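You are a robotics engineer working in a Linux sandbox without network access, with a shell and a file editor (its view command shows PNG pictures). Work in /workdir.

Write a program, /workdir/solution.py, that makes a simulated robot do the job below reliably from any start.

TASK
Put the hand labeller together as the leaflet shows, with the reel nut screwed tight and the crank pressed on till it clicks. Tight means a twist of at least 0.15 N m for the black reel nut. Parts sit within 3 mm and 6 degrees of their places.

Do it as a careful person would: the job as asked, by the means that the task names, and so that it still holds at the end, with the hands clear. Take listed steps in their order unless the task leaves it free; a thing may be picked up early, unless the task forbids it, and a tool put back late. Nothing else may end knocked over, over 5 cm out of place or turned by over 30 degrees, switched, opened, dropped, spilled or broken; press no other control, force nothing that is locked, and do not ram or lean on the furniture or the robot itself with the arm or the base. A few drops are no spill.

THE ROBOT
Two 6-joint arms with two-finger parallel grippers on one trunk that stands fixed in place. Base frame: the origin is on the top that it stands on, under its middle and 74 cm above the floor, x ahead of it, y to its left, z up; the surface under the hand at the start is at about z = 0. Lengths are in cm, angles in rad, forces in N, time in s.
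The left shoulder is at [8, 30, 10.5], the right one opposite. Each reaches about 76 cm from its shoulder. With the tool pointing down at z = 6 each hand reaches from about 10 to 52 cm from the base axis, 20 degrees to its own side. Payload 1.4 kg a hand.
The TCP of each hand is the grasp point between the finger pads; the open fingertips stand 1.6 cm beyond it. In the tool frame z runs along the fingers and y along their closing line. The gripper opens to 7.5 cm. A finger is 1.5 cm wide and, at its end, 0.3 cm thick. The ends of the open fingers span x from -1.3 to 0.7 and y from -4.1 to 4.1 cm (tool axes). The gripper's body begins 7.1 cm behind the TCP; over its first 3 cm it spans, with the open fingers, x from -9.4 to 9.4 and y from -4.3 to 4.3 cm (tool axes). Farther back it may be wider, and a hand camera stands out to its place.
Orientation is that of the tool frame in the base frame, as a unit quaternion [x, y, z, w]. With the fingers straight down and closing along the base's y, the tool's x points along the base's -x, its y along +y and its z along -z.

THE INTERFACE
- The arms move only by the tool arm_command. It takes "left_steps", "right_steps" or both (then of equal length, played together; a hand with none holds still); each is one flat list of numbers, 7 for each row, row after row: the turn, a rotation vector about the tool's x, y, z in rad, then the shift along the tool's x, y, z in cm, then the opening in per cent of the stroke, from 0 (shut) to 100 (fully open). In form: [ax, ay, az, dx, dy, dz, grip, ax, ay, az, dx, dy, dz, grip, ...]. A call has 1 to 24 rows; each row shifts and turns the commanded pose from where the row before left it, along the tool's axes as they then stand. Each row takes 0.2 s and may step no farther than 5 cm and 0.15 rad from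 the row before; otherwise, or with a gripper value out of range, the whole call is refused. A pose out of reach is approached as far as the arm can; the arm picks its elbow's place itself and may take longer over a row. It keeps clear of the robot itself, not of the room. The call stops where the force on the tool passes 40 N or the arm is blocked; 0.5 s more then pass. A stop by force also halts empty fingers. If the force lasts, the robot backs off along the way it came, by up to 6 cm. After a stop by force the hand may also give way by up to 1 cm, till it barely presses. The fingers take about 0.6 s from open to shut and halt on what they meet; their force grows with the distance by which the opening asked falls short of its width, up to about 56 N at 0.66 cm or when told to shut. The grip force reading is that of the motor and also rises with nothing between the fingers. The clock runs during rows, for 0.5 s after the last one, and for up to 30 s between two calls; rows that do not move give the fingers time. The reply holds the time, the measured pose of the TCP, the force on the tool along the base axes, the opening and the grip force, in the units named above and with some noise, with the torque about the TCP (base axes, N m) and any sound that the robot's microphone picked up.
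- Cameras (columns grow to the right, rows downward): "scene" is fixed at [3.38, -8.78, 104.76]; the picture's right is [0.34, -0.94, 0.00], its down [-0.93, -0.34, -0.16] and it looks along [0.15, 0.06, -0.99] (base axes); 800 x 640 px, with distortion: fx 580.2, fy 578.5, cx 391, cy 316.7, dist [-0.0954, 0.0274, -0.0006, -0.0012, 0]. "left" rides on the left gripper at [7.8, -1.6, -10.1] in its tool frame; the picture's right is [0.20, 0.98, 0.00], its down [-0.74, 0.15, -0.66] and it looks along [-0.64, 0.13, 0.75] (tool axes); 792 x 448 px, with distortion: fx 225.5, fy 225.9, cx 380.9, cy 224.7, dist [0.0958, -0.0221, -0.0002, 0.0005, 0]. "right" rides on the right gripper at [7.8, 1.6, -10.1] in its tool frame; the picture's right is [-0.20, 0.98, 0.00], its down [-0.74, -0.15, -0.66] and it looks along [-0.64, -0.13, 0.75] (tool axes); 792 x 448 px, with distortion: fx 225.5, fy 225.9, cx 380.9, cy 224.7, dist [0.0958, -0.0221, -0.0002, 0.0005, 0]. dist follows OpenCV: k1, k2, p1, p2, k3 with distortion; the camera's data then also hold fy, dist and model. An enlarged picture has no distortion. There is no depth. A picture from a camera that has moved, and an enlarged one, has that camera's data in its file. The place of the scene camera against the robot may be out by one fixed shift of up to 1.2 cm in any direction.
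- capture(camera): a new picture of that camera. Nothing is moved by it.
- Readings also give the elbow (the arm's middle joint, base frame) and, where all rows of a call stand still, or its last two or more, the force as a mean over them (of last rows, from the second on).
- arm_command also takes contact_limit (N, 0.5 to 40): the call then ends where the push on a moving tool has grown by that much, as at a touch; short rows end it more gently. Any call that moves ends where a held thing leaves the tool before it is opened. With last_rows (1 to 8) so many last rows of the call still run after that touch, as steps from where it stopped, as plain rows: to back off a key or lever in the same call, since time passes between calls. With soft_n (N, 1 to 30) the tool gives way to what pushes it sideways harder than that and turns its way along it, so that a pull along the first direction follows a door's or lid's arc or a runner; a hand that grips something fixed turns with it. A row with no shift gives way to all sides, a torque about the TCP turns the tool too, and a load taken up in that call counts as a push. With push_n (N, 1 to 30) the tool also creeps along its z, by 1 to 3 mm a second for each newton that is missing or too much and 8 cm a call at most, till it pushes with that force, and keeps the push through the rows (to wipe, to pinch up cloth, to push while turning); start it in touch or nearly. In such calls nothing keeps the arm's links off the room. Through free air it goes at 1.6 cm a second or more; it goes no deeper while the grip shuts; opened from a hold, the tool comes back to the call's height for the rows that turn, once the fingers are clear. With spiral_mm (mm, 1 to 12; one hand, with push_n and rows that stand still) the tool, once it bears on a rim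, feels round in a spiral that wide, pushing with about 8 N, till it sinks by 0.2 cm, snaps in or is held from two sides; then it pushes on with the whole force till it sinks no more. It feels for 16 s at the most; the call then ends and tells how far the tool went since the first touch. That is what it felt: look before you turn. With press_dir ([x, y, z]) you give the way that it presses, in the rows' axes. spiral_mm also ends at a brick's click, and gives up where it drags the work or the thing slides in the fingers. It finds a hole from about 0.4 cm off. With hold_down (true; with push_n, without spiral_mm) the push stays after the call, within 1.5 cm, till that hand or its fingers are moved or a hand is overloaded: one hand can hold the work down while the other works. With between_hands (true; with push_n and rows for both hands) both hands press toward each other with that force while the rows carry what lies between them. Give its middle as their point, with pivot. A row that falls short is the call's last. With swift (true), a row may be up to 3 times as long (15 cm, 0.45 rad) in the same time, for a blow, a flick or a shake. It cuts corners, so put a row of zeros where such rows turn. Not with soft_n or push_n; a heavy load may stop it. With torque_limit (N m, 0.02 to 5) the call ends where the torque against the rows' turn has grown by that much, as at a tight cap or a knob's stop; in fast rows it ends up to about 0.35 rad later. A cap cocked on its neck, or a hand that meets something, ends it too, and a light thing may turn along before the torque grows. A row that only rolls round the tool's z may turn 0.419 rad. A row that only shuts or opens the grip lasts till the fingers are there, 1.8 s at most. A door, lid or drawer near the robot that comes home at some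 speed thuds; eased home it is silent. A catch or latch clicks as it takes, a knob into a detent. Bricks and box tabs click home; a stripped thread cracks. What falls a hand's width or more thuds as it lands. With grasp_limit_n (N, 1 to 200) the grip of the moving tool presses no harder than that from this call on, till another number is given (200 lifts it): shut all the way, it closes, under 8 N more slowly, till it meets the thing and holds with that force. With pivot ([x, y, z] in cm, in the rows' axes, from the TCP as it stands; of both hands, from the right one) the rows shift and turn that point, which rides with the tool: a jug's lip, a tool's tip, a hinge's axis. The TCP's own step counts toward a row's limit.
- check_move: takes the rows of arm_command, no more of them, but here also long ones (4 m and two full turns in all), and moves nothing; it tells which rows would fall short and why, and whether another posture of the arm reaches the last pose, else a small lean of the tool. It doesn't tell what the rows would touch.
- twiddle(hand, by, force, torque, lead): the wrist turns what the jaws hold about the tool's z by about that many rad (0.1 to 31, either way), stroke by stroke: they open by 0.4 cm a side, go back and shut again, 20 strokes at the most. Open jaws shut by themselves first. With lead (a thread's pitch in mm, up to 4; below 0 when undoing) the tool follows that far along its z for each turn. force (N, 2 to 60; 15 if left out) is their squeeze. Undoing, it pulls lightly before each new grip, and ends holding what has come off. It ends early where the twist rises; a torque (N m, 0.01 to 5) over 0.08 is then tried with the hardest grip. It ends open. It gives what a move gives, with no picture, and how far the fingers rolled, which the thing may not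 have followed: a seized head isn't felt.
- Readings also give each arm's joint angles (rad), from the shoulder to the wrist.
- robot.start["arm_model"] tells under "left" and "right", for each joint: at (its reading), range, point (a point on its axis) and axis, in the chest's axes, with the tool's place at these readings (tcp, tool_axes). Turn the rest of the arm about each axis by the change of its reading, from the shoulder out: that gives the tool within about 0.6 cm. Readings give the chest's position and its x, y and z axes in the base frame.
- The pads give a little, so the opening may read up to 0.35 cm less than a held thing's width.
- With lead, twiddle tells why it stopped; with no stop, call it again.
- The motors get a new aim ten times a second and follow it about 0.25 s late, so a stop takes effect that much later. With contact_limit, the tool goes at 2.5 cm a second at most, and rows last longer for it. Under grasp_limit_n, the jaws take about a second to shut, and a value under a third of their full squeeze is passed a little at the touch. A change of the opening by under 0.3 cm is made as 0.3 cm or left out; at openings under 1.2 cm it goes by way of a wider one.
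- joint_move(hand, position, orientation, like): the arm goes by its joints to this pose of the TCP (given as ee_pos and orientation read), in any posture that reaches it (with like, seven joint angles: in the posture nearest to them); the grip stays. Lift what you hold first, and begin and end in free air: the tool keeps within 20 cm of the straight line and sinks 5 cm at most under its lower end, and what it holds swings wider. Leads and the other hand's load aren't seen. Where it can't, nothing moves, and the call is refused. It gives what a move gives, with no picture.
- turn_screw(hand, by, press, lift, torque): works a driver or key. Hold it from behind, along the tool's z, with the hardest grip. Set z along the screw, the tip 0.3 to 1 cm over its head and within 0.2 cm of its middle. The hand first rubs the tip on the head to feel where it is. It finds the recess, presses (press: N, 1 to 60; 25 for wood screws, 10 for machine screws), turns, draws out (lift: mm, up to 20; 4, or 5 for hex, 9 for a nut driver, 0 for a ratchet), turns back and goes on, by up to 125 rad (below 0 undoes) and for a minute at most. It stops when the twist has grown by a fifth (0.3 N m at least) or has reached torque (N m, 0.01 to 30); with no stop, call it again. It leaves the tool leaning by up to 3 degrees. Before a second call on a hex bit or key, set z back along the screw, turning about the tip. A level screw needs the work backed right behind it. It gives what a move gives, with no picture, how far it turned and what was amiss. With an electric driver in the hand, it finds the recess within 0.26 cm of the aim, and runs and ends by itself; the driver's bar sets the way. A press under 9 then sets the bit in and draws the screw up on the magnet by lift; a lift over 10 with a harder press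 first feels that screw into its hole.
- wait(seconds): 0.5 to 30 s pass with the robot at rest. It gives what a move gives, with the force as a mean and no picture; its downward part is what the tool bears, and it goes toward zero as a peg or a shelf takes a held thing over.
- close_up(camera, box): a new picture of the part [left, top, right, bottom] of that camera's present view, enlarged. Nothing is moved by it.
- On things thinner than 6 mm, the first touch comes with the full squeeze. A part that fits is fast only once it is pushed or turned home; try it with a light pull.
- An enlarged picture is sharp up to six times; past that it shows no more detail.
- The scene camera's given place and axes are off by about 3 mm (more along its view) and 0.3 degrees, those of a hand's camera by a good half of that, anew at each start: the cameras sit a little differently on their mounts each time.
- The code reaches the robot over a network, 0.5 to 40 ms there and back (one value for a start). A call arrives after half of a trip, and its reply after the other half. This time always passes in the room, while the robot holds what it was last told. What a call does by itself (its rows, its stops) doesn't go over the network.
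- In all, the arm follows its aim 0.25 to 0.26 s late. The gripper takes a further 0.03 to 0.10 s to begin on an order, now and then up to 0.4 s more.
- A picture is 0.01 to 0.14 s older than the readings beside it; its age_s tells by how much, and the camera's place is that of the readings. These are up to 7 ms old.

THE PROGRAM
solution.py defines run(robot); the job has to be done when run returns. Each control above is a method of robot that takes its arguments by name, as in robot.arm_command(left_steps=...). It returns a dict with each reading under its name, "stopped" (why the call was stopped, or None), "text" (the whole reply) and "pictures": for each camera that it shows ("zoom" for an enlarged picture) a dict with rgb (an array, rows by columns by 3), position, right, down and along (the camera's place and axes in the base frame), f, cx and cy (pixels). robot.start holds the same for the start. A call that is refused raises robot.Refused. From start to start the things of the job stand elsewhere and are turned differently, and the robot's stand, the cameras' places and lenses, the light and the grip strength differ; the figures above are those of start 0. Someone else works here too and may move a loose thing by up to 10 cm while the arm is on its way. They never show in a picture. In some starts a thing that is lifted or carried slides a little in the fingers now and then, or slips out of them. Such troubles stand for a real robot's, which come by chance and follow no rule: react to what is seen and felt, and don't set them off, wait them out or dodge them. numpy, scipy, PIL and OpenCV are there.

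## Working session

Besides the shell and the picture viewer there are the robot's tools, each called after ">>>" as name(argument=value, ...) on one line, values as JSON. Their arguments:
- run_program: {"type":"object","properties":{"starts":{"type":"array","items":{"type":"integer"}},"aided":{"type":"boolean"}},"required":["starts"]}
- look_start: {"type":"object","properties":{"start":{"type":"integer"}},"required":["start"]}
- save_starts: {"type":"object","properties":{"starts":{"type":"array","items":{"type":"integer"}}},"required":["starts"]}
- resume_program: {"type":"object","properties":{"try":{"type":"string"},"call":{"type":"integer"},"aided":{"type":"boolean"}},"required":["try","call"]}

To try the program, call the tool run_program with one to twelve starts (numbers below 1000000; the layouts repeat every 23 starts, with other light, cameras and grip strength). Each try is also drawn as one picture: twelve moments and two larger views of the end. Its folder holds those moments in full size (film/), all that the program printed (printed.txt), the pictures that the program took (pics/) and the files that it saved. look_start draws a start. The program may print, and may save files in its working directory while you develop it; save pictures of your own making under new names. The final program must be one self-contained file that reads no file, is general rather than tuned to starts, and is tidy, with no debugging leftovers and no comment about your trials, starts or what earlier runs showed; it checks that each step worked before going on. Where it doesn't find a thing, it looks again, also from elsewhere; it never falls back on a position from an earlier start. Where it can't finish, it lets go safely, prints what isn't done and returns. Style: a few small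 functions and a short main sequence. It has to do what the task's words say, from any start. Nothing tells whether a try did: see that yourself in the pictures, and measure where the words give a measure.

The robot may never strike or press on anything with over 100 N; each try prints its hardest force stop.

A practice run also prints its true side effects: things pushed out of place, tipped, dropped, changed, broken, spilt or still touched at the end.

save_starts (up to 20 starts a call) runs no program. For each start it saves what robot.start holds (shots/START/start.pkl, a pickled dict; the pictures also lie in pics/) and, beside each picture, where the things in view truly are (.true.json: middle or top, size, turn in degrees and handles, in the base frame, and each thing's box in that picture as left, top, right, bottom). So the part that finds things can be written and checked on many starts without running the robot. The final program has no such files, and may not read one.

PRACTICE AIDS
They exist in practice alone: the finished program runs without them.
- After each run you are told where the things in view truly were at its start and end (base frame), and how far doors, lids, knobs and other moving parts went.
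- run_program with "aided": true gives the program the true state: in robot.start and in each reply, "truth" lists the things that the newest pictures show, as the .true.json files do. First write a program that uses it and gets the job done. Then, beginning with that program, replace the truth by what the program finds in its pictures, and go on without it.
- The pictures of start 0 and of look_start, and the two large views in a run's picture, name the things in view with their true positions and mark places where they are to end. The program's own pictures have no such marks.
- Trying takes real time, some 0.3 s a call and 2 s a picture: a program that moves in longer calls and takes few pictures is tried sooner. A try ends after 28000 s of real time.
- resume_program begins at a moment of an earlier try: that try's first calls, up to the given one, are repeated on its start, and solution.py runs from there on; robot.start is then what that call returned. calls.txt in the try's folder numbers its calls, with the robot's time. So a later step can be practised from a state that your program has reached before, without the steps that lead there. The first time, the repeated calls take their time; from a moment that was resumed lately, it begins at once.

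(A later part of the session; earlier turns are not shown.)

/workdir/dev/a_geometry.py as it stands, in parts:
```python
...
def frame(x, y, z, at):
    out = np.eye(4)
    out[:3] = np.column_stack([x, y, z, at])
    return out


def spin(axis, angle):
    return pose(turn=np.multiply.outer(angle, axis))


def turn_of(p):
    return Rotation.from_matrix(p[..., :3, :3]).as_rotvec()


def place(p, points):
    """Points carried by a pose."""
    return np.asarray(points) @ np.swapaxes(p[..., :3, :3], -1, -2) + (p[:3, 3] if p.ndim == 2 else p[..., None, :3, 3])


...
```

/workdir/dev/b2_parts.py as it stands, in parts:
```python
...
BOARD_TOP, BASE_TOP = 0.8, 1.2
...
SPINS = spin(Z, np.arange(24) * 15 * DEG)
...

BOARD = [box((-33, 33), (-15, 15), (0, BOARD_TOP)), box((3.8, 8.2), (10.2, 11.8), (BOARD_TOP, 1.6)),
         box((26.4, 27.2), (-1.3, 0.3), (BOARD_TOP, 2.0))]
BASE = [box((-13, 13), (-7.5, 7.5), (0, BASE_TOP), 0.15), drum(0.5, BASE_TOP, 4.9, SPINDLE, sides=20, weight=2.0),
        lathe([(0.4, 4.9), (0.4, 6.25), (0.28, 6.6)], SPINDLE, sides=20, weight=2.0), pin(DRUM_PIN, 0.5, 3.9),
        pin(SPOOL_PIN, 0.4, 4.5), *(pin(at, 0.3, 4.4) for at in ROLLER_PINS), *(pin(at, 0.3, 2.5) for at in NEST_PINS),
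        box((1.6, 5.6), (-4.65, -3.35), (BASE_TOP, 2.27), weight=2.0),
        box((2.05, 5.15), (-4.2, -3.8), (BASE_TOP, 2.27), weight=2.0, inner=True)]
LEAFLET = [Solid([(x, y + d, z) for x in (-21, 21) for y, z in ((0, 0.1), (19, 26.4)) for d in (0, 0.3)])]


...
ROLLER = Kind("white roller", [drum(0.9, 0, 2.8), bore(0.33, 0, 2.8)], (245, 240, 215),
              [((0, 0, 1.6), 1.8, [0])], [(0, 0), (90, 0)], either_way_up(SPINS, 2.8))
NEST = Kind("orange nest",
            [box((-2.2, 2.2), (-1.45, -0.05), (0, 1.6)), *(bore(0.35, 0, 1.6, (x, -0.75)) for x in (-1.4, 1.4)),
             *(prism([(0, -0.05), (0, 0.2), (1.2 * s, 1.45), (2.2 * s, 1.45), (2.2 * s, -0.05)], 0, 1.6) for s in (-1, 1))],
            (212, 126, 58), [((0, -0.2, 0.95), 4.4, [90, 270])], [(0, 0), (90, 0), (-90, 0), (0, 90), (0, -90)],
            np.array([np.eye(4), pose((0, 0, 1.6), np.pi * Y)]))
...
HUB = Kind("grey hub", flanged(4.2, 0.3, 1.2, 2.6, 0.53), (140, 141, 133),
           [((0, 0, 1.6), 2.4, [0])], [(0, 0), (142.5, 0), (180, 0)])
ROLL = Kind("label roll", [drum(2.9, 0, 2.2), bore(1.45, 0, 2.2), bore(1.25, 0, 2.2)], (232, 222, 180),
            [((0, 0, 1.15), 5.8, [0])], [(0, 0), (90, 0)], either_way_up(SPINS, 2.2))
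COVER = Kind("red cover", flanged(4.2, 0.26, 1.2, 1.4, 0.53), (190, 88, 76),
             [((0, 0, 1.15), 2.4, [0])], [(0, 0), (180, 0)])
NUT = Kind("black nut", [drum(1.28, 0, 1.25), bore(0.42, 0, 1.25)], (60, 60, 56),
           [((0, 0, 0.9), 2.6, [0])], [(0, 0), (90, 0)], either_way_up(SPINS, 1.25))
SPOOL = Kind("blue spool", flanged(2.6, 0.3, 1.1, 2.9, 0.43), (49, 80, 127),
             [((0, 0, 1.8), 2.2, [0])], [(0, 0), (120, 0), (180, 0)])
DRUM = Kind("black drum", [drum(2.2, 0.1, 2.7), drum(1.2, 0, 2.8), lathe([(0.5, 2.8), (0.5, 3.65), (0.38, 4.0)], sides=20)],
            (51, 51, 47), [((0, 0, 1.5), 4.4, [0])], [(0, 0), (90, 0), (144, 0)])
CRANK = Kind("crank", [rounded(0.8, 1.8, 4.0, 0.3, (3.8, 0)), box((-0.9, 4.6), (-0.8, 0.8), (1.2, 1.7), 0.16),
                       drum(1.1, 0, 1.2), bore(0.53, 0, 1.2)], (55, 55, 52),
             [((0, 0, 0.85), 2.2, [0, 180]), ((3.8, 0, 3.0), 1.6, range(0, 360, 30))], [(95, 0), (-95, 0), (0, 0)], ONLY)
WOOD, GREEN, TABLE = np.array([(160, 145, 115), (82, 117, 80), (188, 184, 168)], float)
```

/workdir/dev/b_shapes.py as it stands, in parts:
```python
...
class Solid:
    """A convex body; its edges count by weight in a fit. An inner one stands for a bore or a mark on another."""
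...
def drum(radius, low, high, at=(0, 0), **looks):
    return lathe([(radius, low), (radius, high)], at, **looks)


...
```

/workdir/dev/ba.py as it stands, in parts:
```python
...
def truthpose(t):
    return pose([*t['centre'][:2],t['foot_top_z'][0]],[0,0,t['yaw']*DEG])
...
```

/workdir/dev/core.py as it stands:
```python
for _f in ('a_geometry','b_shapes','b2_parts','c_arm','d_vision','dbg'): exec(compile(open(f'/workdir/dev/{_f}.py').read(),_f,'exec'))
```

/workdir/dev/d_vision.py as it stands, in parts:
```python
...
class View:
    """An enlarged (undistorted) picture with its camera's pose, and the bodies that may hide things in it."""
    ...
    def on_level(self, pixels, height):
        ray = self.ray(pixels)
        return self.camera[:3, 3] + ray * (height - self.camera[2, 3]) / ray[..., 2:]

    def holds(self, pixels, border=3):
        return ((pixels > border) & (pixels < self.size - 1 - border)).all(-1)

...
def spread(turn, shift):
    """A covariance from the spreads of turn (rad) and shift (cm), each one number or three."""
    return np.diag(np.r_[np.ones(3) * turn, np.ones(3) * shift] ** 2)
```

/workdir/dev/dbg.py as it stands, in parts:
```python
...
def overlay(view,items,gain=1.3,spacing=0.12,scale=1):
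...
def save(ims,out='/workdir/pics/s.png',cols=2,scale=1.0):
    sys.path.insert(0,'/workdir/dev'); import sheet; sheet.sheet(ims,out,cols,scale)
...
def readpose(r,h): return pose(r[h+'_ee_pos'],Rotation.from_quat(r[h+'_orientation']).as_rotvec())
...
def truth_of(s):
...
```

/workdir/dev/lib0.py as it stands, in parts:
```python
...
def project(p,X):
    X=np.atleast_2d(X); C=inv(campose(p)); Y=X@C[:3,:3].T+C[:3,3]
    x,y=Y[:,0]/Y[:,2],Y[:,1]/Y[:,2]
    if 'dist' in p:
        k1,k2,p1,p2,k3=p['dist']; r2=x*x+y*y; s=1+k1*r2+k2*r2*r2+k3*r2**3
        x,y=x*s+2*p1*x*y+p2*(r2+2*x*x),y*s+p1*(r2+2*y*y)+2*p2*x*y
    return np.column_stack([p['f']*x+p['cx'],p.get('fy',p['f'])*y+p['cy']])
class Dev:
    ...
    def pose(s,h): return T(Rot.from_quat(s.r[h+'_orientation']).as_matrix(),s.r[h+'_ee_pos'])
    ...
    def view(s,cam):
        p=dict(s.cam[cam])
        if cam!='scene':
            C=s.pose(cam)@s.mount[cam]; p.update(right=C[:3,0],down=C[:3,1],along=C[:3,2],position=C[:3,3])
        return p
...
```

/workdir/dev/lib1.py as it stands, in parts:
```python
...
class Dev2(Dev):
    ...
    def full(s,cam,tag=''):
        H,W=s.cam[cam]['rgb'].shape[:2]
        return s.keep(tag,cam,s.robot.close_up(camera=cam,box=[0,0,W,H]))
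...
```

View /workdir/pics/s.png

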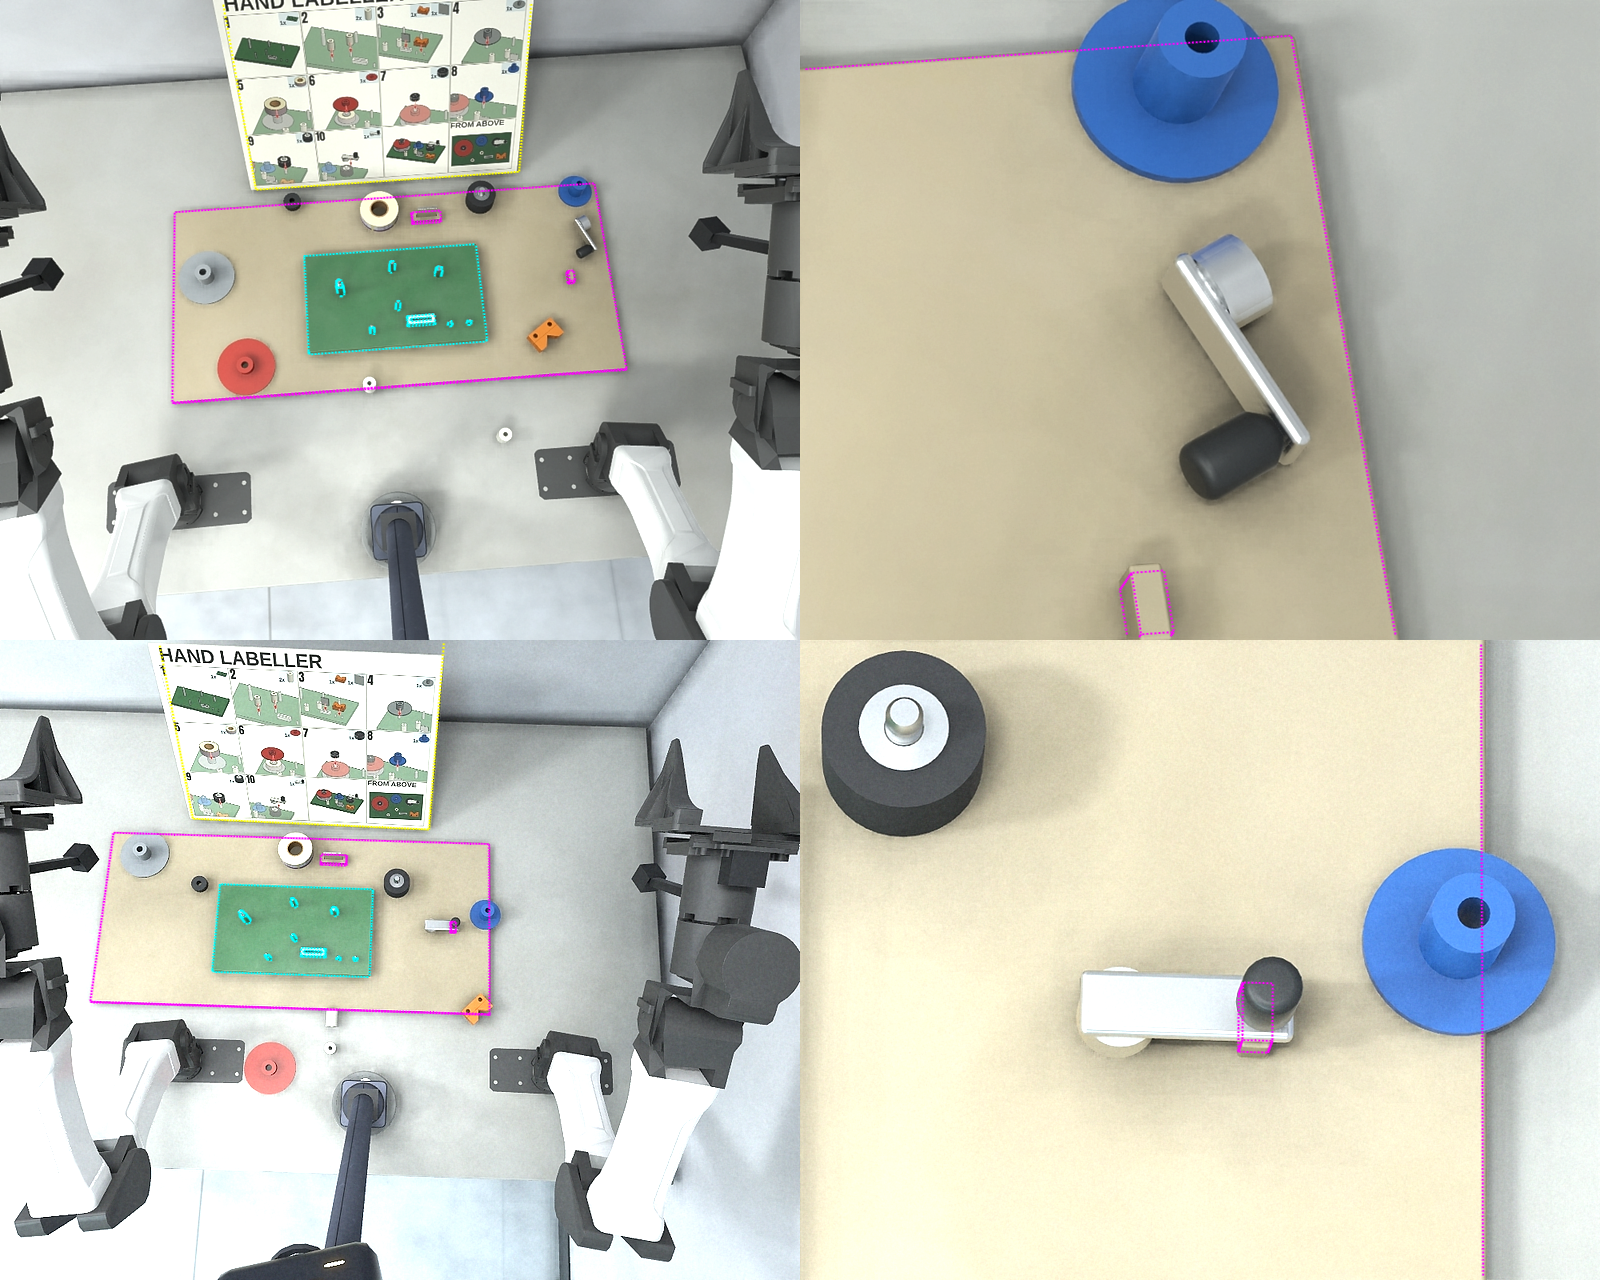

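```bash
cd /workdir; python3 - <<'E'
s=open('dev/b2_parts.py').read()
s=s.replace("box((3.8, 8.2), (10.2, 11.8), (BOARD_TOP, 1.6))","box((3.8, 8.2), (10.2, 11.8), (BOARD_TOP, 1.6))").replace("box((26.4, 27.2), (-1.3, 0.3), (BOARD_TOP, 2.0))","box((26.35, 27.15), (-1.5, 0.5), (BOARD_TOP, 2.0))")
s=s.replace("LEAFLET = [Solid([(x, y + d, z) for x in (-21, 21) for y, z in ((0, 0.1), (19, 26.4)) for d in (0, 0.3)])]\n","""SURROUNDINGS = [Solid([(x, y, z) for x in (-27, 27) for y, z in ((17.4, 0), (36.4, 26.5), (40, 0))]),
                box((57, 90), (-70, 70), (0, 90)), box((-90, -60), (-70, 70), (0, 25))]
""")
open('dev/b2_parts.py','w').write(s)
E
cat > dev/e_finding.py <<'E'


def best_fit(views, shape, priors, cov, reaches, keep=3):
    """Fit roughly from each of several poses, then finely from the best of them."""
    rough = [(fit(views, shape, prior, cov, reaches[:1], spacing=0.5), prior) for prior in priors]
    rough.sort(key=lambda pair: -pair[0].score)
    return max((fit(views, shape, prior, cov, reaches[1:], first.at) for first, prior in rough[:keep]), key=lambda f: f.score)


# ---------------------------------------------------------------- finding things by their colour

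def likeness(pixels, colour):
    """How well (0 to 1) balanced pixels match a colour, in hue more strictly than in brightness."""
    seen, wanted = np.log(pixels + 15), np.log(colour + 15)
    bright = seen.mean(-1) - wanted.mean()
    hue = norm(seen - wanted - bright[..., None], axis=-1) / (0.045 + 0.3 * norm(wanted - wanted.mean()))
    return np.exp(-0.5 * (hue ** 2 + (bright / 0.22) ** 2))


class Map:
    """A picture redrawn as the table seen from straight above, with the colour of the light taken out."""

    CELL = 0.25
    GRID = np.stack(np.meshgrid(np.arange(-2, 62, CELL), np.arange(-58, 58, CELL), indexing="ij"), -1)

    def __init__(self, view, board=None, level=1.6):
        self.view, self.level = view, level
        pixels = view.project(np.dstack([self.GRID, np.full(self.GRID.shape[:2], level)]))
        self.shown = view.holds(pixels)
        colours = cv2.remap(view.image, pixels.astype(np.float32), None, cv2.INTER_LINEAR)
        if board is None:
            sample, colour = norm(self.GRID - (10, 0), axis=2) < 20, TABLE
        else:
            sample, colour = self.over(board, 33, 15) & ~self.over(board, 16, 11), WOOD
        sample &= self.shown
        self.gain = colour / np.median(colours[sample], axis=0) if sample.any() else np.ones(3)
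        self.colours = colours * self.gain

    def over(self, at, half_x, half_y):
        return (np.abs((self.GRID - at[:2, 3]) @ at[:2, :2]) < (half_x, half_y)).all(-1)

    def slab(self, colour, height):
        """The two poses that fit the largest patch of a colour, with x along its length."""
        mask = ((likeness(self.colours, colour) > 0.1) & self.shown).astype(np.uint8)
        mask = cv2.morphologyEx(mask, cv2.MORPH_OPEN, np.ones((5, 5), np.uint8))
        count, labels, stats, _ = cv2.connectedComponentsWithStats(mask)
        if count < 2:
            return []
        patch = self.GRID[labels == 1 + stats[1:, cv2.CC_STAT_AREA].argmax()]
        middle, sides, angle = cv2.minAreaRect(patch.astype(np.float32))
        heading = (angle + 90 * (sides[1] > sides[0])) * DEG
        return [pose((*middle, height), (heading + half) * Z) for half in (0, np.pi)]

    def spots(self, kind, taken, most=5):
        """Places, the likeliest first, where a patch of the kind's colour and size stands out."""
        like = (likeness(self.colours, kind.colour) * self.shown).astype(np.float32)
        width = 0.5 * kind.shape[0].radius / self.CELL
        contrast = cv2.GaussianBlur(like, (0, 0), width) - 1.3 * cv2.GaussianBlur(like, (0, 0), 2.2 * width)
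        for middle, radius in taken:
            contrast[norm(self.GRID - middle[:2], axis=2) < radius] = 0
        while most and contrast.max() > 0.03:
            spot = self.GRID[np.unravel_index(contrast.argmax(), contrast.shape)]
            contrast[norm(self.GRID - spot, axis=2) < kind.shape[0].radius + 1] = 0
            most -= 1
            yield np.r_[spot, self.level]

    def agreement(self, kind, at):
        """How well the picture's colours within the part's outline match the part."""
        solid = kind.shape[0]
        pixels = self.view.project(place(at, solid.middle + 0.7 * (solid.points - solid.middle)))
        pixels = pixels[self.view.holds(pixels)].round().astype(int)
        return likeness(self.view.image[pixels[:, 1], pixels[:, 0]] * self.gain, kind.colour).mean() if len(pixels) else 0.0


def lying_poses(kind, rest, spot, ground, view):
    """The poses of a resting part, turned every way, that show its coloured solid at spot."""
    upright = kind.round and abs(rest[2, 2]) > 0.99
    poses = SPINS[:1 if upright else None:2] @ rest
    middles = place(poses, kind.shape[0].middle[None])[:, 0]
    shown = view.on_level(view.project(spot), ground + middles[0, 2])
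    poses[:, :3, 3] += shown - middles
    return poses
E
sed -i "s/'d_vision',/'d_vision','e_finding',/" dev/core.py
cat > /tmp/t.py <<'E'
exec(open('/workdir/dev/ba.py').read())
KINDS=[COVER,SPOOL,NEST,ROLL,HUB,DRUM,ROLLER,CRANK,NUT]
for s in map(int,sys.argv[1:]):
    ds=[ld(f) for f in sorted(glob.glob(f'runs/007_start{s}/p*.pkl'))]; V=[View(d['pic']) for d in ds]; TT=truth_of(s); T={t['name'].split()[-1]:t for t in TT}
    t0=time.time()
    M=Map(V[0]); B=best_fit(V[:1],BOARD,[p for p in M.slab(WOOD,0) if p[0,1]>0],spread([.01,.01,.05],[2,2,1]),[3,1.5,.7,.4])
    fix=pose([*B.at[:2,3],0],turn_of(B.at)*Z)@inv(B.at); board=fix@B.at
    for v in V: v.camera=fix@v.camera
    M=Map(V[0],board); A=best_fit(V[:1],BASE,M.slab(GREEN,.8),spread([.003,.003,.05],[1,1,.1]),[1.5,.7,.4])
    sh=A.at[:3,3]-truthpose(T['base'])[:3,3]
    print('---',s,f'{B.score:.2f} {A.score:.2f}',fmt(gap(truthpose(T['board']),board)[3:]*0+np.eye(4)[0,0]*0+0 if 0 else inv(truthpose(T['board']))@board),fmt(inv(truthpose(T['base']))@A.at),f'{time.time()-t0:.1f}s')
    def near(p):
        c=[(norm((v.project(p)-v.size/2)/v.size*2,np.inf),v) for v in V[1:]]
        return max([x for x in c if x[0]<.7] or [min(c,key=lambda x:x[0])],key=lambda x:x[1].f-x[0])[1]
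    for k in KINDS:
        line=[]; t0=time.time()
        for spot in M.spots(k,[],3):
            g=.8 if (np.abs(place(inv(board),spot))[:2]<(33,15)).all() else 0
            v=near(spot); v.screens=[]
            F=[best_fit([v],k.shape,lying_poses(k,r,spot,g,M.view),spread([.12,.12,.3],[.6,.6,.4]),[.9,.5,.25,.12],2) for r in k.rests]
            i=int(np.argmax([f.score for f in F])); f=F[i]; mid=place(f.at,k.middle)
            d=min((norm((mid-sh-t['centre'])[:2]),t['tilt']) for t in TT if t['name'].split()[-1]==k.name.split()[-1])
            line.append(f"{'*' if d[0]<1 else ' '}r{i} {f.score:.2f}/{sorted([x.score for x in F])[-2]:.2f} c{M.agreement(k,f.at):.2f}"+(f" d{d[0]:.2f} t{np.degrees(np.arccos(f.at[2,2])):.0f}/{d[1]}" if d[0]<1 else ''))
        print(f'{k.name[-6:]:6s} {time.time()-t0:4.1f}s',' |'.join(line))
E
(python3 /tmp/t.py 0 1 2 > /tmp/o1 2>&1 & python3 /tmp/t.py 9 10 11 > /tmp/o2 2>&1; wait); cat /tmp/o1 /tmp/o2
```

```text
--- 0 0.69 0.66 [0.14 0.96 0.  ] [ 0.  -0.  -0.3] [0.08 0.91 0.12] [ 0.1  0.  -0.3] 0.1s
 cover  0.1s *r0 0.81/0.76 c0.86 d0.28 t7/6 | r0 0.06/0.06 c0.03 | r0 0.11/0.08 c0.05
 spool  0.2s *r2 0.69/0.69 c0.94 d0.81 t179/0 | r1 0.16/0.15 c0.12 | r1 0.23/0.15 c0.01
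e nest  0.7s *r0 0.71/0.60 c0.67 d0.22 t5/0 | r2 0.40/0.35 c0.21 | r4 0.31/0.28 c0.33
l roll  0.2s  r1 0.26/0.18 c0.46 |*r1 0.15/0.13 c0.65 d0.73 t86/0 | r1 0.24/0.17 c0.53
ey hub  0.3s  r1 0.18/0.09 c0.71 | r1 0.16/0.12 c0.62 | r1 0.16/0.06 c0.48
k drum  0.3s  r1 0.27/0.16 c0.82 | r1 0.24/0.21 c0.93 | r1 0.34/0.21 c0.82
roller  0.2s *r0 0.85/0.36 c0.79 d0.23 t1/0 | r1 0.27/0.25 c0.72 |*r1 0.44/0.40 c0.41 d0.97 t97/0
crank   0.5s  r1 0.22/0.19 c0.37 | r2 0.39/0.23 c0.70 | r2 0.20/0.15 c0.32
ck nut  0.2s *r0 0.44/0.31 c0.89 d0.08 t3/0 | r1 0.38/0.29 c0.48 | r1 0.21/0.21 c0.44
--- 1 0.14 0.40 [-3.64 -6.49  0.  ] [0.  0.  1.1] [0.73 2.3  0.09] [ 0.1 -0.  -0.2] 0.1s
 cover  0.1s  r1 0.57/0.15 c0.89 | r0 0.10/0.06 c0.13
 spool  0.2s *r2 0.49/0.40 c0.63 d0.80 t177/0 | r1 0.25/0.12 c0.08 | r1 0.16/0.07 c0.17
e nest  0.8s *r4 0.30/0.27 c0.82 d0.36 t91/12 | r2 0.32/0.30 c0.29 | r4 0.25/0.16 c0.33
l roll  0.2s  r1 0.50/0.22 c0.42 | r1 0.24/0.14 c0.42 | r1 0.25/0.18 c0.47
ey hub  0.3s  r1 0.17/0.12 c0.60 | r2 0.68/0.31 c0.95 | r1 0.24/0.11 c0.47
k drum  0.3s  r1 0.29/0.25 c0.61 | r1 0.34/0.25 c0.88 | r1 0.32/0.18 c0.83
roller  0.2s *r1 0.38/0.16 c0.49 d0.17 t90/0 | r1 0.22/0.04 c0.70 | r1 0.38/0.19 c0.33
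crank   0.5s  r1 0.26/0.24 c0.33 |*r0 0.44/0.31 c0.45 d0.75 t95/94 | r2 0.26/0.22 c0.56
ck nut  0.2s *r1 0.30/0.22 c0.74 d0.82 t93/0 | r1 0.48/0.28 c0.80 | r1 0.56/0.32 c0.79
--- 2 0.19 0.66 [-0.57 -5.87  0.  ] [ 0.  -0.   0.2] [-0.06 -1.26 -0.02] [-0.1  0.  -0.5] 0.1s
 cover  0.1s *r0 0.81/0.75 c0.81 d0.11 t1/0 | r1 0.17/0.17 c0.05
 spool  0.2s *r0 0.81/0.67 c0.76 d0.23 t1/0 | r1 0.20/0.19 c0.12 | r1 0.34/0.24 c0.13
e nest  0.7s *r0 0.65/0.51 c0.90 d0.21 t1/0 | r0 0.49/0.42 c0.17 | r4 0.28/0.28 c0.35
l roll  0.2s  r1 0.27/0.19 c0.55 | r1 0.29/0.18 c0.39 |*r0 0.77/0.20 c0.80 d0.10 t0/0
ey hub  0.2s *r0 0.81/0.55 c0.96 d0.13 t1/0 | r1 0.14/0.05 c0.74 | r1 0.18/0.15 c0.62
k drum  0.3s  r1 0.31/0.20 c0.81 | r2 0.23/0.19 c0.30 | r1 0.26/0.22 c0.60
roller  0.2s *r0 0.85/0.34 c0.75 d0.09 t1/0 | r1 0.25/0.08 c0.63 | r0 0.37/0.36 c0.52
crank   0.4s  r0 0.29/0.24 c0.88 |*r0 0.55/0.25 c0.45 d0.53 t92/94 | r0 0.53/0.39 c0.46
ck nut  0.1s *r0 0.59/0.32 c0.68 d0.19 t2/0 | r1 0.24/0.12 c0.80 | r0 0.28/0.25 c0.67
--- 9 0.69 0.68 [-0.43 -0.89 -0.  ] [ 0. -0.  0.] [-0.6  -0.88  0.09] [ 0.2 -0.   0.2] 0.1s
 cover  0.1s *r0 0.81/0.76 c0.81 d0.33 t1/0 | r0 0.21/0.17 c0.06 | r0 0.08/0.07 c0.13
 spool  0.2s *r2 0.69/0.63 c0.88 d0.74 t180/0 | r1 0.41/0.16 c0.04 | r1 0.25/0.14 c0.08
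e nest  0.7s *r0 0.71/0.47 c0.84 d0.37 t1/0 | r2 0.37/0.30 c0.25 | r3 0.66/0.51 c0.11
l roll  0.2s  r1 0.21/0.18 c0.55 | r0 0.12/0.09 c0.55 | r1 0.28/0.15 c0.50
ey hub  0.2s  r1 0.20/0.08 c0.86 | r1 0.11/0.08 c0.90 | r1 0.18/0.11 c0.89
k drum  0.3s  r1 0.32/0.21 c0.71 | r1 0.32/0.17 c0.85 | r1 0.21/0.14 c0.83
roller  0.2s *r1 0.70/0.28 c0.63 d0.28 t84/90 | r1 0.53/0.28 c0.42 | r1 0.45/0.33 c0.55
crank   0.5s *r2 0.63/0.21 c0.62 d0.26 t1/0 | r2 0.21/0.16 c0.27 | r2 0.20/0.17 c0.62
ck nut  0.1s *r0 0.60/0.27 c0.80 d0.09 t2/0 | r1 0.25/0.25 c0.46 | r1 0.32/0.27 c0.34
--- 10 0.18 0.47 [-2.7  -7.46  0.  ] [-0.   0.   0.5] [1.42 1.41 0.13] [ 0.1 -0.1 -1.2] 0.1s
 cover  0.0s  r1 0.74/0.23 c0.96
 spool  0.2s  r2 0.64/0.53 c0.60 | r1 0.44/0.18 c0.00
e nest  0.8s  r0 0.51/0.23 c0.42 | r3 0.33/0.33 c0.38 | r3 0.36/0.35 c0.38
l roll  0.2s  r0 0.21/0.18 c0.55 | r1 0.13/0.07 c0.68 | r1 0.25/0.22 c0.66
ey hub  0.2s  r0 0.76/0.71 c0.90 | r1 0.19/0.14 c0.39 | r1 0.20/0.14 c0.24
k drum  0.3s  r1 0.29/0.25 c0.85 |*r0 0.30/0.27 c0.61 d0.36 t1/0 | r2 0.22/0.21 c0.20
roller  0.2s *r0 0.67/0.40 c0.68 d0.44 t1/0 | r1 0.20/0.03 c0.90 | r1 0.30/0.18 c0.51
crank   0.4s  r1 0.23/0.20 c0.64 | r2 0.20/0.17 c0.55 | r2 0.21/0.18 c0.68
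ck nut  0.1s *r1 0.29/0.24 c0.27 d0.63 t86/0 | r1 0.52/0.19 c0.40 | r1 0.24/0.16 c0.28
--- 11 0.10 0.70 [-0.09 -5.9   0.  ] [-0.   0.   2.2] [ 0.22 -0.47 -0.05] [ 0.   0.2 -0. ] 0.1s
 cover  0.1s *r0 0.82/0.64 c0.63 d0.18 t0/0 | r0 0.08/0.06 c0.13
 spool  0.2s *r0 0.76/0.47 c0.64 d0.16 t13/13 | r1 0.29/0.18 c0.06
e nest  0.2s *r1 0.65/0.65 c0.88 d0.88 t97/0
l roll  0.2s  r1 0.22/0.14 c0.54 | r1 0.20/0.19 c0.43 | r1 0.18/0.16 c0.42
ey hub  0.2s  r1 0.17/0.11 c0.50 | r1 0.12/0.07 c0.82 | r2 0.20/0.19 c0.67
k drum  0.3s  r1 0.26/0.19 c0.86 | r1 0.28/0.20 c0.78 | r1 0.27/0.26 c0.74
roller  0.2s *r0 0.86/0.32 c0.57 d0.30 t0/0 | r1 0.48/0.36 c0.55 | r0 0.36/0.34 c0.31
crank   0.4s *r0 0.66/0.21 c0.58 d0.44 t93/93 | r2 0.25/0.23 c0.65 | r2 0.24/0.16 c0.34
ck nut  0.2s *r0 0.58/0.28 c0.66 d0.10 t2/0 | r1 0.50/0.20 c0.29 | r1 0.19/0.15 c0.47
```

```bash
cd /workdir; cat > dev/c_arm.py <<'E'


# ---------------------------------------------------------------- the arm's kinematics and bulk

HANDS = ("left", "right")
SIDE = {"left": 1, "right": -1}
SHOULDER = {hand: np.array([6.0, 30.0 * side, 10.5]) for hand, side in SIDE.items()}
LINKS = [((0, 0, 0), Z), ((2, 0, 0), Y), ((0, 0, 26.4), Y), ((-6, 0, 24.5), Y), ((0, 0, 7.4), X), ((0, 0, 0), Z)]
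MASSES = [(1, (0, 0, 13), 1.5), (2, (-5, 0, 13), 1.0), (3, (-2, 0, 4), 0.45), (4, (0, 0, 2), 0.4), (5, (1, 0, 7), 0.7)]
TOOL = pose((4.4, 0, 16.65))
LOWEST = np.array([-2.58, -1.53, 0.04, -1.536, -1.536, -2.059])
HIGHEST = np.array([2.58, 2.05, 3.05, 1.536, 1.536, 2.059])
STROKE = 7.5


def link_poses(hand, q):
    """The frames of the six joints and of the tool, for joint angles (... x 6)."""
    frames = [pose(SHOULDER[hand])]
    for k, (offset, axis) in enumerate(LINKS):
        frames.append(frames[-1] @ pose(offset, np.multiply.outer(q[..., k], axis)))
    return frames[1:] + [frames[-1] @ TOOL]


def joints_for(hand, tool, offsets=0.0):
    """Joint angles for tool pose(s), and how far (rad) they stay from every limit; below zero: out of reach."""
    wrist = (tool @ inv(TOOL))[..., :3, 3] - SHOULDER[hand]
    swing = np.arctan2(wrist[..., 1], wrist[..., 0])
    local = spin(Z, -swing) @ tool
    pitch = np.arctan2(local[..., 0, 2], local[..., 2, 2]) % (2 * np.pi)
    yaw = -np.arcsin(np.clip(local[..., 1, 2], -1, 1))
    rest = spin(X, -yaw) @ spin(Y, -pitch) @ local
    out = np.hypot(wrist[..., 0], wrist[..., 1]) - 2 - 7.4 * np.sin(pitch)
    up = wrist[..., 2] - 7.4 * np.cos(pitch)
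    upper, fore = 26.4, np.hypot(6, 24.5)
    cosine = (out ** 2 + up ** 2 - upper ** 2 - fore ** 2) / (2 * upper * fore)
    bend = np.arccos(np.clip(cosine, -1, 1))
    lift = np.arctan2(out, up) - np.arctan2(fore * np.sin(bend), upper + fore * np.cos(bend))
    elbow = bend + np.arctan2(6, 24.5)
    q = np.stack([swing, lift, elbow, pitch - lift - elbow, yaw, np.arctan2(rest[..., 1, 0], rest[..., 0, 0])], -1)
    return q, np.minimum(np.minimum(q - offsets - LOWEST, HIGHEST - q + offsets).min(-1), 2 * (0.97 - cosine))


def weight_torques(hand, q):
    """What the arm's own weight asks of joints two to five (N m)."""
    frames, torques = link_poses(hand, q), np.zeros(q.shape)
    for link, middle, mass in MASSES:
        for joint in range(1, link + 1):
            lever = (frames[link] @ np.r_[middle, 1])[..., :3] - frames[joint][..., :3, 3]
            torques[..., joint] += np.sum(np.cross(lever, -0.0981 * mass * Z) * (frames[joint][..., :3, :3] @ LINKS[joint][1]), -1)
    return torques[..., 1:5]


def pointing(at, heading, lean=0.0):
    """Tool pose(s) with the fingers down, the camera behind them as seen along heading, leaning that way by lean."""
    return pose(at) @ spin(Z, heading) @ spin(Y, np.pi - lean)


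def finger_shape(width):
    """Both fingers as the hand's camera sees them, in the tool's frame."""
    pad = [(x, y, z) for x, z in ((-0.57, 1.58), (0.52, 1.58), (1.1, -5.8), (-5.4, -5.8), (-1.96, 0)) for y in (0, 0.12)]
    knee = [(x, y, -1.14) for x in (0.71, -2.4) for y in (0.12, 0.61)]
    tip = [(x, y, z) for x, z in ((-0.55, 1.58), (0.5, 1.58), (-1.76, 0)) for y in (0.12, 0.29)]
    root = [(x, y, z) for x in (-4.9, 1.08) for y in (0.12, 2.35) for z in (-5.8, -6.5)]
    fingers = [Solid(np.add(points, (0, width / 2 + 0.015, 0)) * (1, side, 1), weight)
               for side in (1, -1) for points, weight in ((pad, 1), (tip + knee, 1), (knee + root, 0))]
    return fingers + [box((-9, 1.3), (-4.6, 4.6), (-10, -6.7), weight=0)]


def hand_balls(width, side):
    """Balls (x, y, z, radius) that fill the gripper and its camera, in the tool's frame."""
    balls = []
    for z in (1.58, 1.1, 0.6, 0, -0.7, -1.5, -2.4, -3.4, -4.4, -5.3, -6.2):
        back = np.interp(z, (-6.2, -5.3, -3.6, 0, 1.58), (-8, -6, -4.2, -2, -0.6))
        front, thick = np.interp(z, (-5.8, 1.58), (1.1, 0.6)), np.interp(z, (-5.9, -1.15, 1.58), (2.3, 0.6, 0.3))
        radius = 0.07 * (1.58 - z)
        for x in np.linspace(back, front, 2 + int((front - back) / (0.45 + 2 * radius))):
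            balls += [(x, s * (width / 2 + y), z, radius) for s in (1, -1) for y in (radius, thick)]
    balls += [(x, y, -8.4, 1.8) for x in np.linspace(-8.2, 0, 5) for y in np.linspace(-3.3, 3.3, 4)]
    balls += [(-4.4, 0, -12, 3.4), (-8.3, 0, -11.8, 2.4), (1.5, -0.6 * side, -12.3, 1.2), (4.8, -1.1 * side, -11.6, 1.2)]
    return np.array(balls + [(8.3, -1.6 * side, -10.7, 2.0)])


def carried(poses, balls):
    """Balls carried by each of several poses."""
    points = place(poses, balls[:, :3])
    return np.concatenate([points, np.broadcast_to(balls[:, 3:], points.shape[:-1] + (1,))], -1)


def arm_balls(frames):
    """Balls that fill the upper arm, and balls that fill the forearm and wrist, for link_poses' frames."""
    upper = carried(frames[1], np.array([(0, 0, z, 3.9) for z in np.linspace(0, 26.4, 12)]))
    fore = carried(frames[2], np.array([(-6, 0, z, 4.5) for z in np.linspace(2, 24.5, 7)]))
    return upper, np.concatenate([fore, carried(frames[3], np.array([(0, 0, 3.5, 4.8), (0, 0, 7.4, 4.6)]))], -2)


STAND = [drum(5.0, 0, 2.5, sides=12), drum(2.5, 0, 90, sides=12),
         *(drum(4.2, 0, 8, SHOULDER[hand][:2], sides=12) for hand in HANDS),
         *(box((2.4, 9.6), SHOULDER[hand][1] + (-10, 10), (0, 0.5)) for hand in HANDS)]
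E
sed -i 's/SHOULDER\[hand\]\[1\] + (-10, 10)/np.add(SHOULDER[hand][1], (-10, 10))/' dev/c_arm.py
cat > /tmp/t.py <<'E'
exec(open('/workdir/dev/ba.py').read())
ims=[]
def circ(v,im,B):
    for b in B.reshape(-1,4):
        u=v.project(b[:3]); r=b[3]*v.f/norm(b[:3]-v.camera[:3,3]); cv2.circle(im,(int(u[0]),int(u[1])),max(1,int(r)),(255,255,0),1)
for f in ('runs/006_start2/p009_side0.pkl','runs/006_start2/p011_side90.pkl','runs/007_start2/p005_tile.pkl','runs/007_start6/p001_tile.pkl'):
    d=ld(f); v=View(d['pic']); v.camera[:3,3]+=[0.06,1.26,0] if 'start2' in f else 0
    im=overlay(v,[(STAND,np.eye(4))],gain=1.6,spacing=.5)
    for h in HANDS:
        F=link_poses(h,joints_for(h,readpose(d['read'],h))[0])
        for B in (*arm_balls(F),carried(F[-1],hand_balls(7.5,SIDE[h]))): circ(v,im,B)
    ims.append(im)
print(len(hand_balls(3,1))); save(ims)
E
python3 /tmp/t.py
```

```text
281
```

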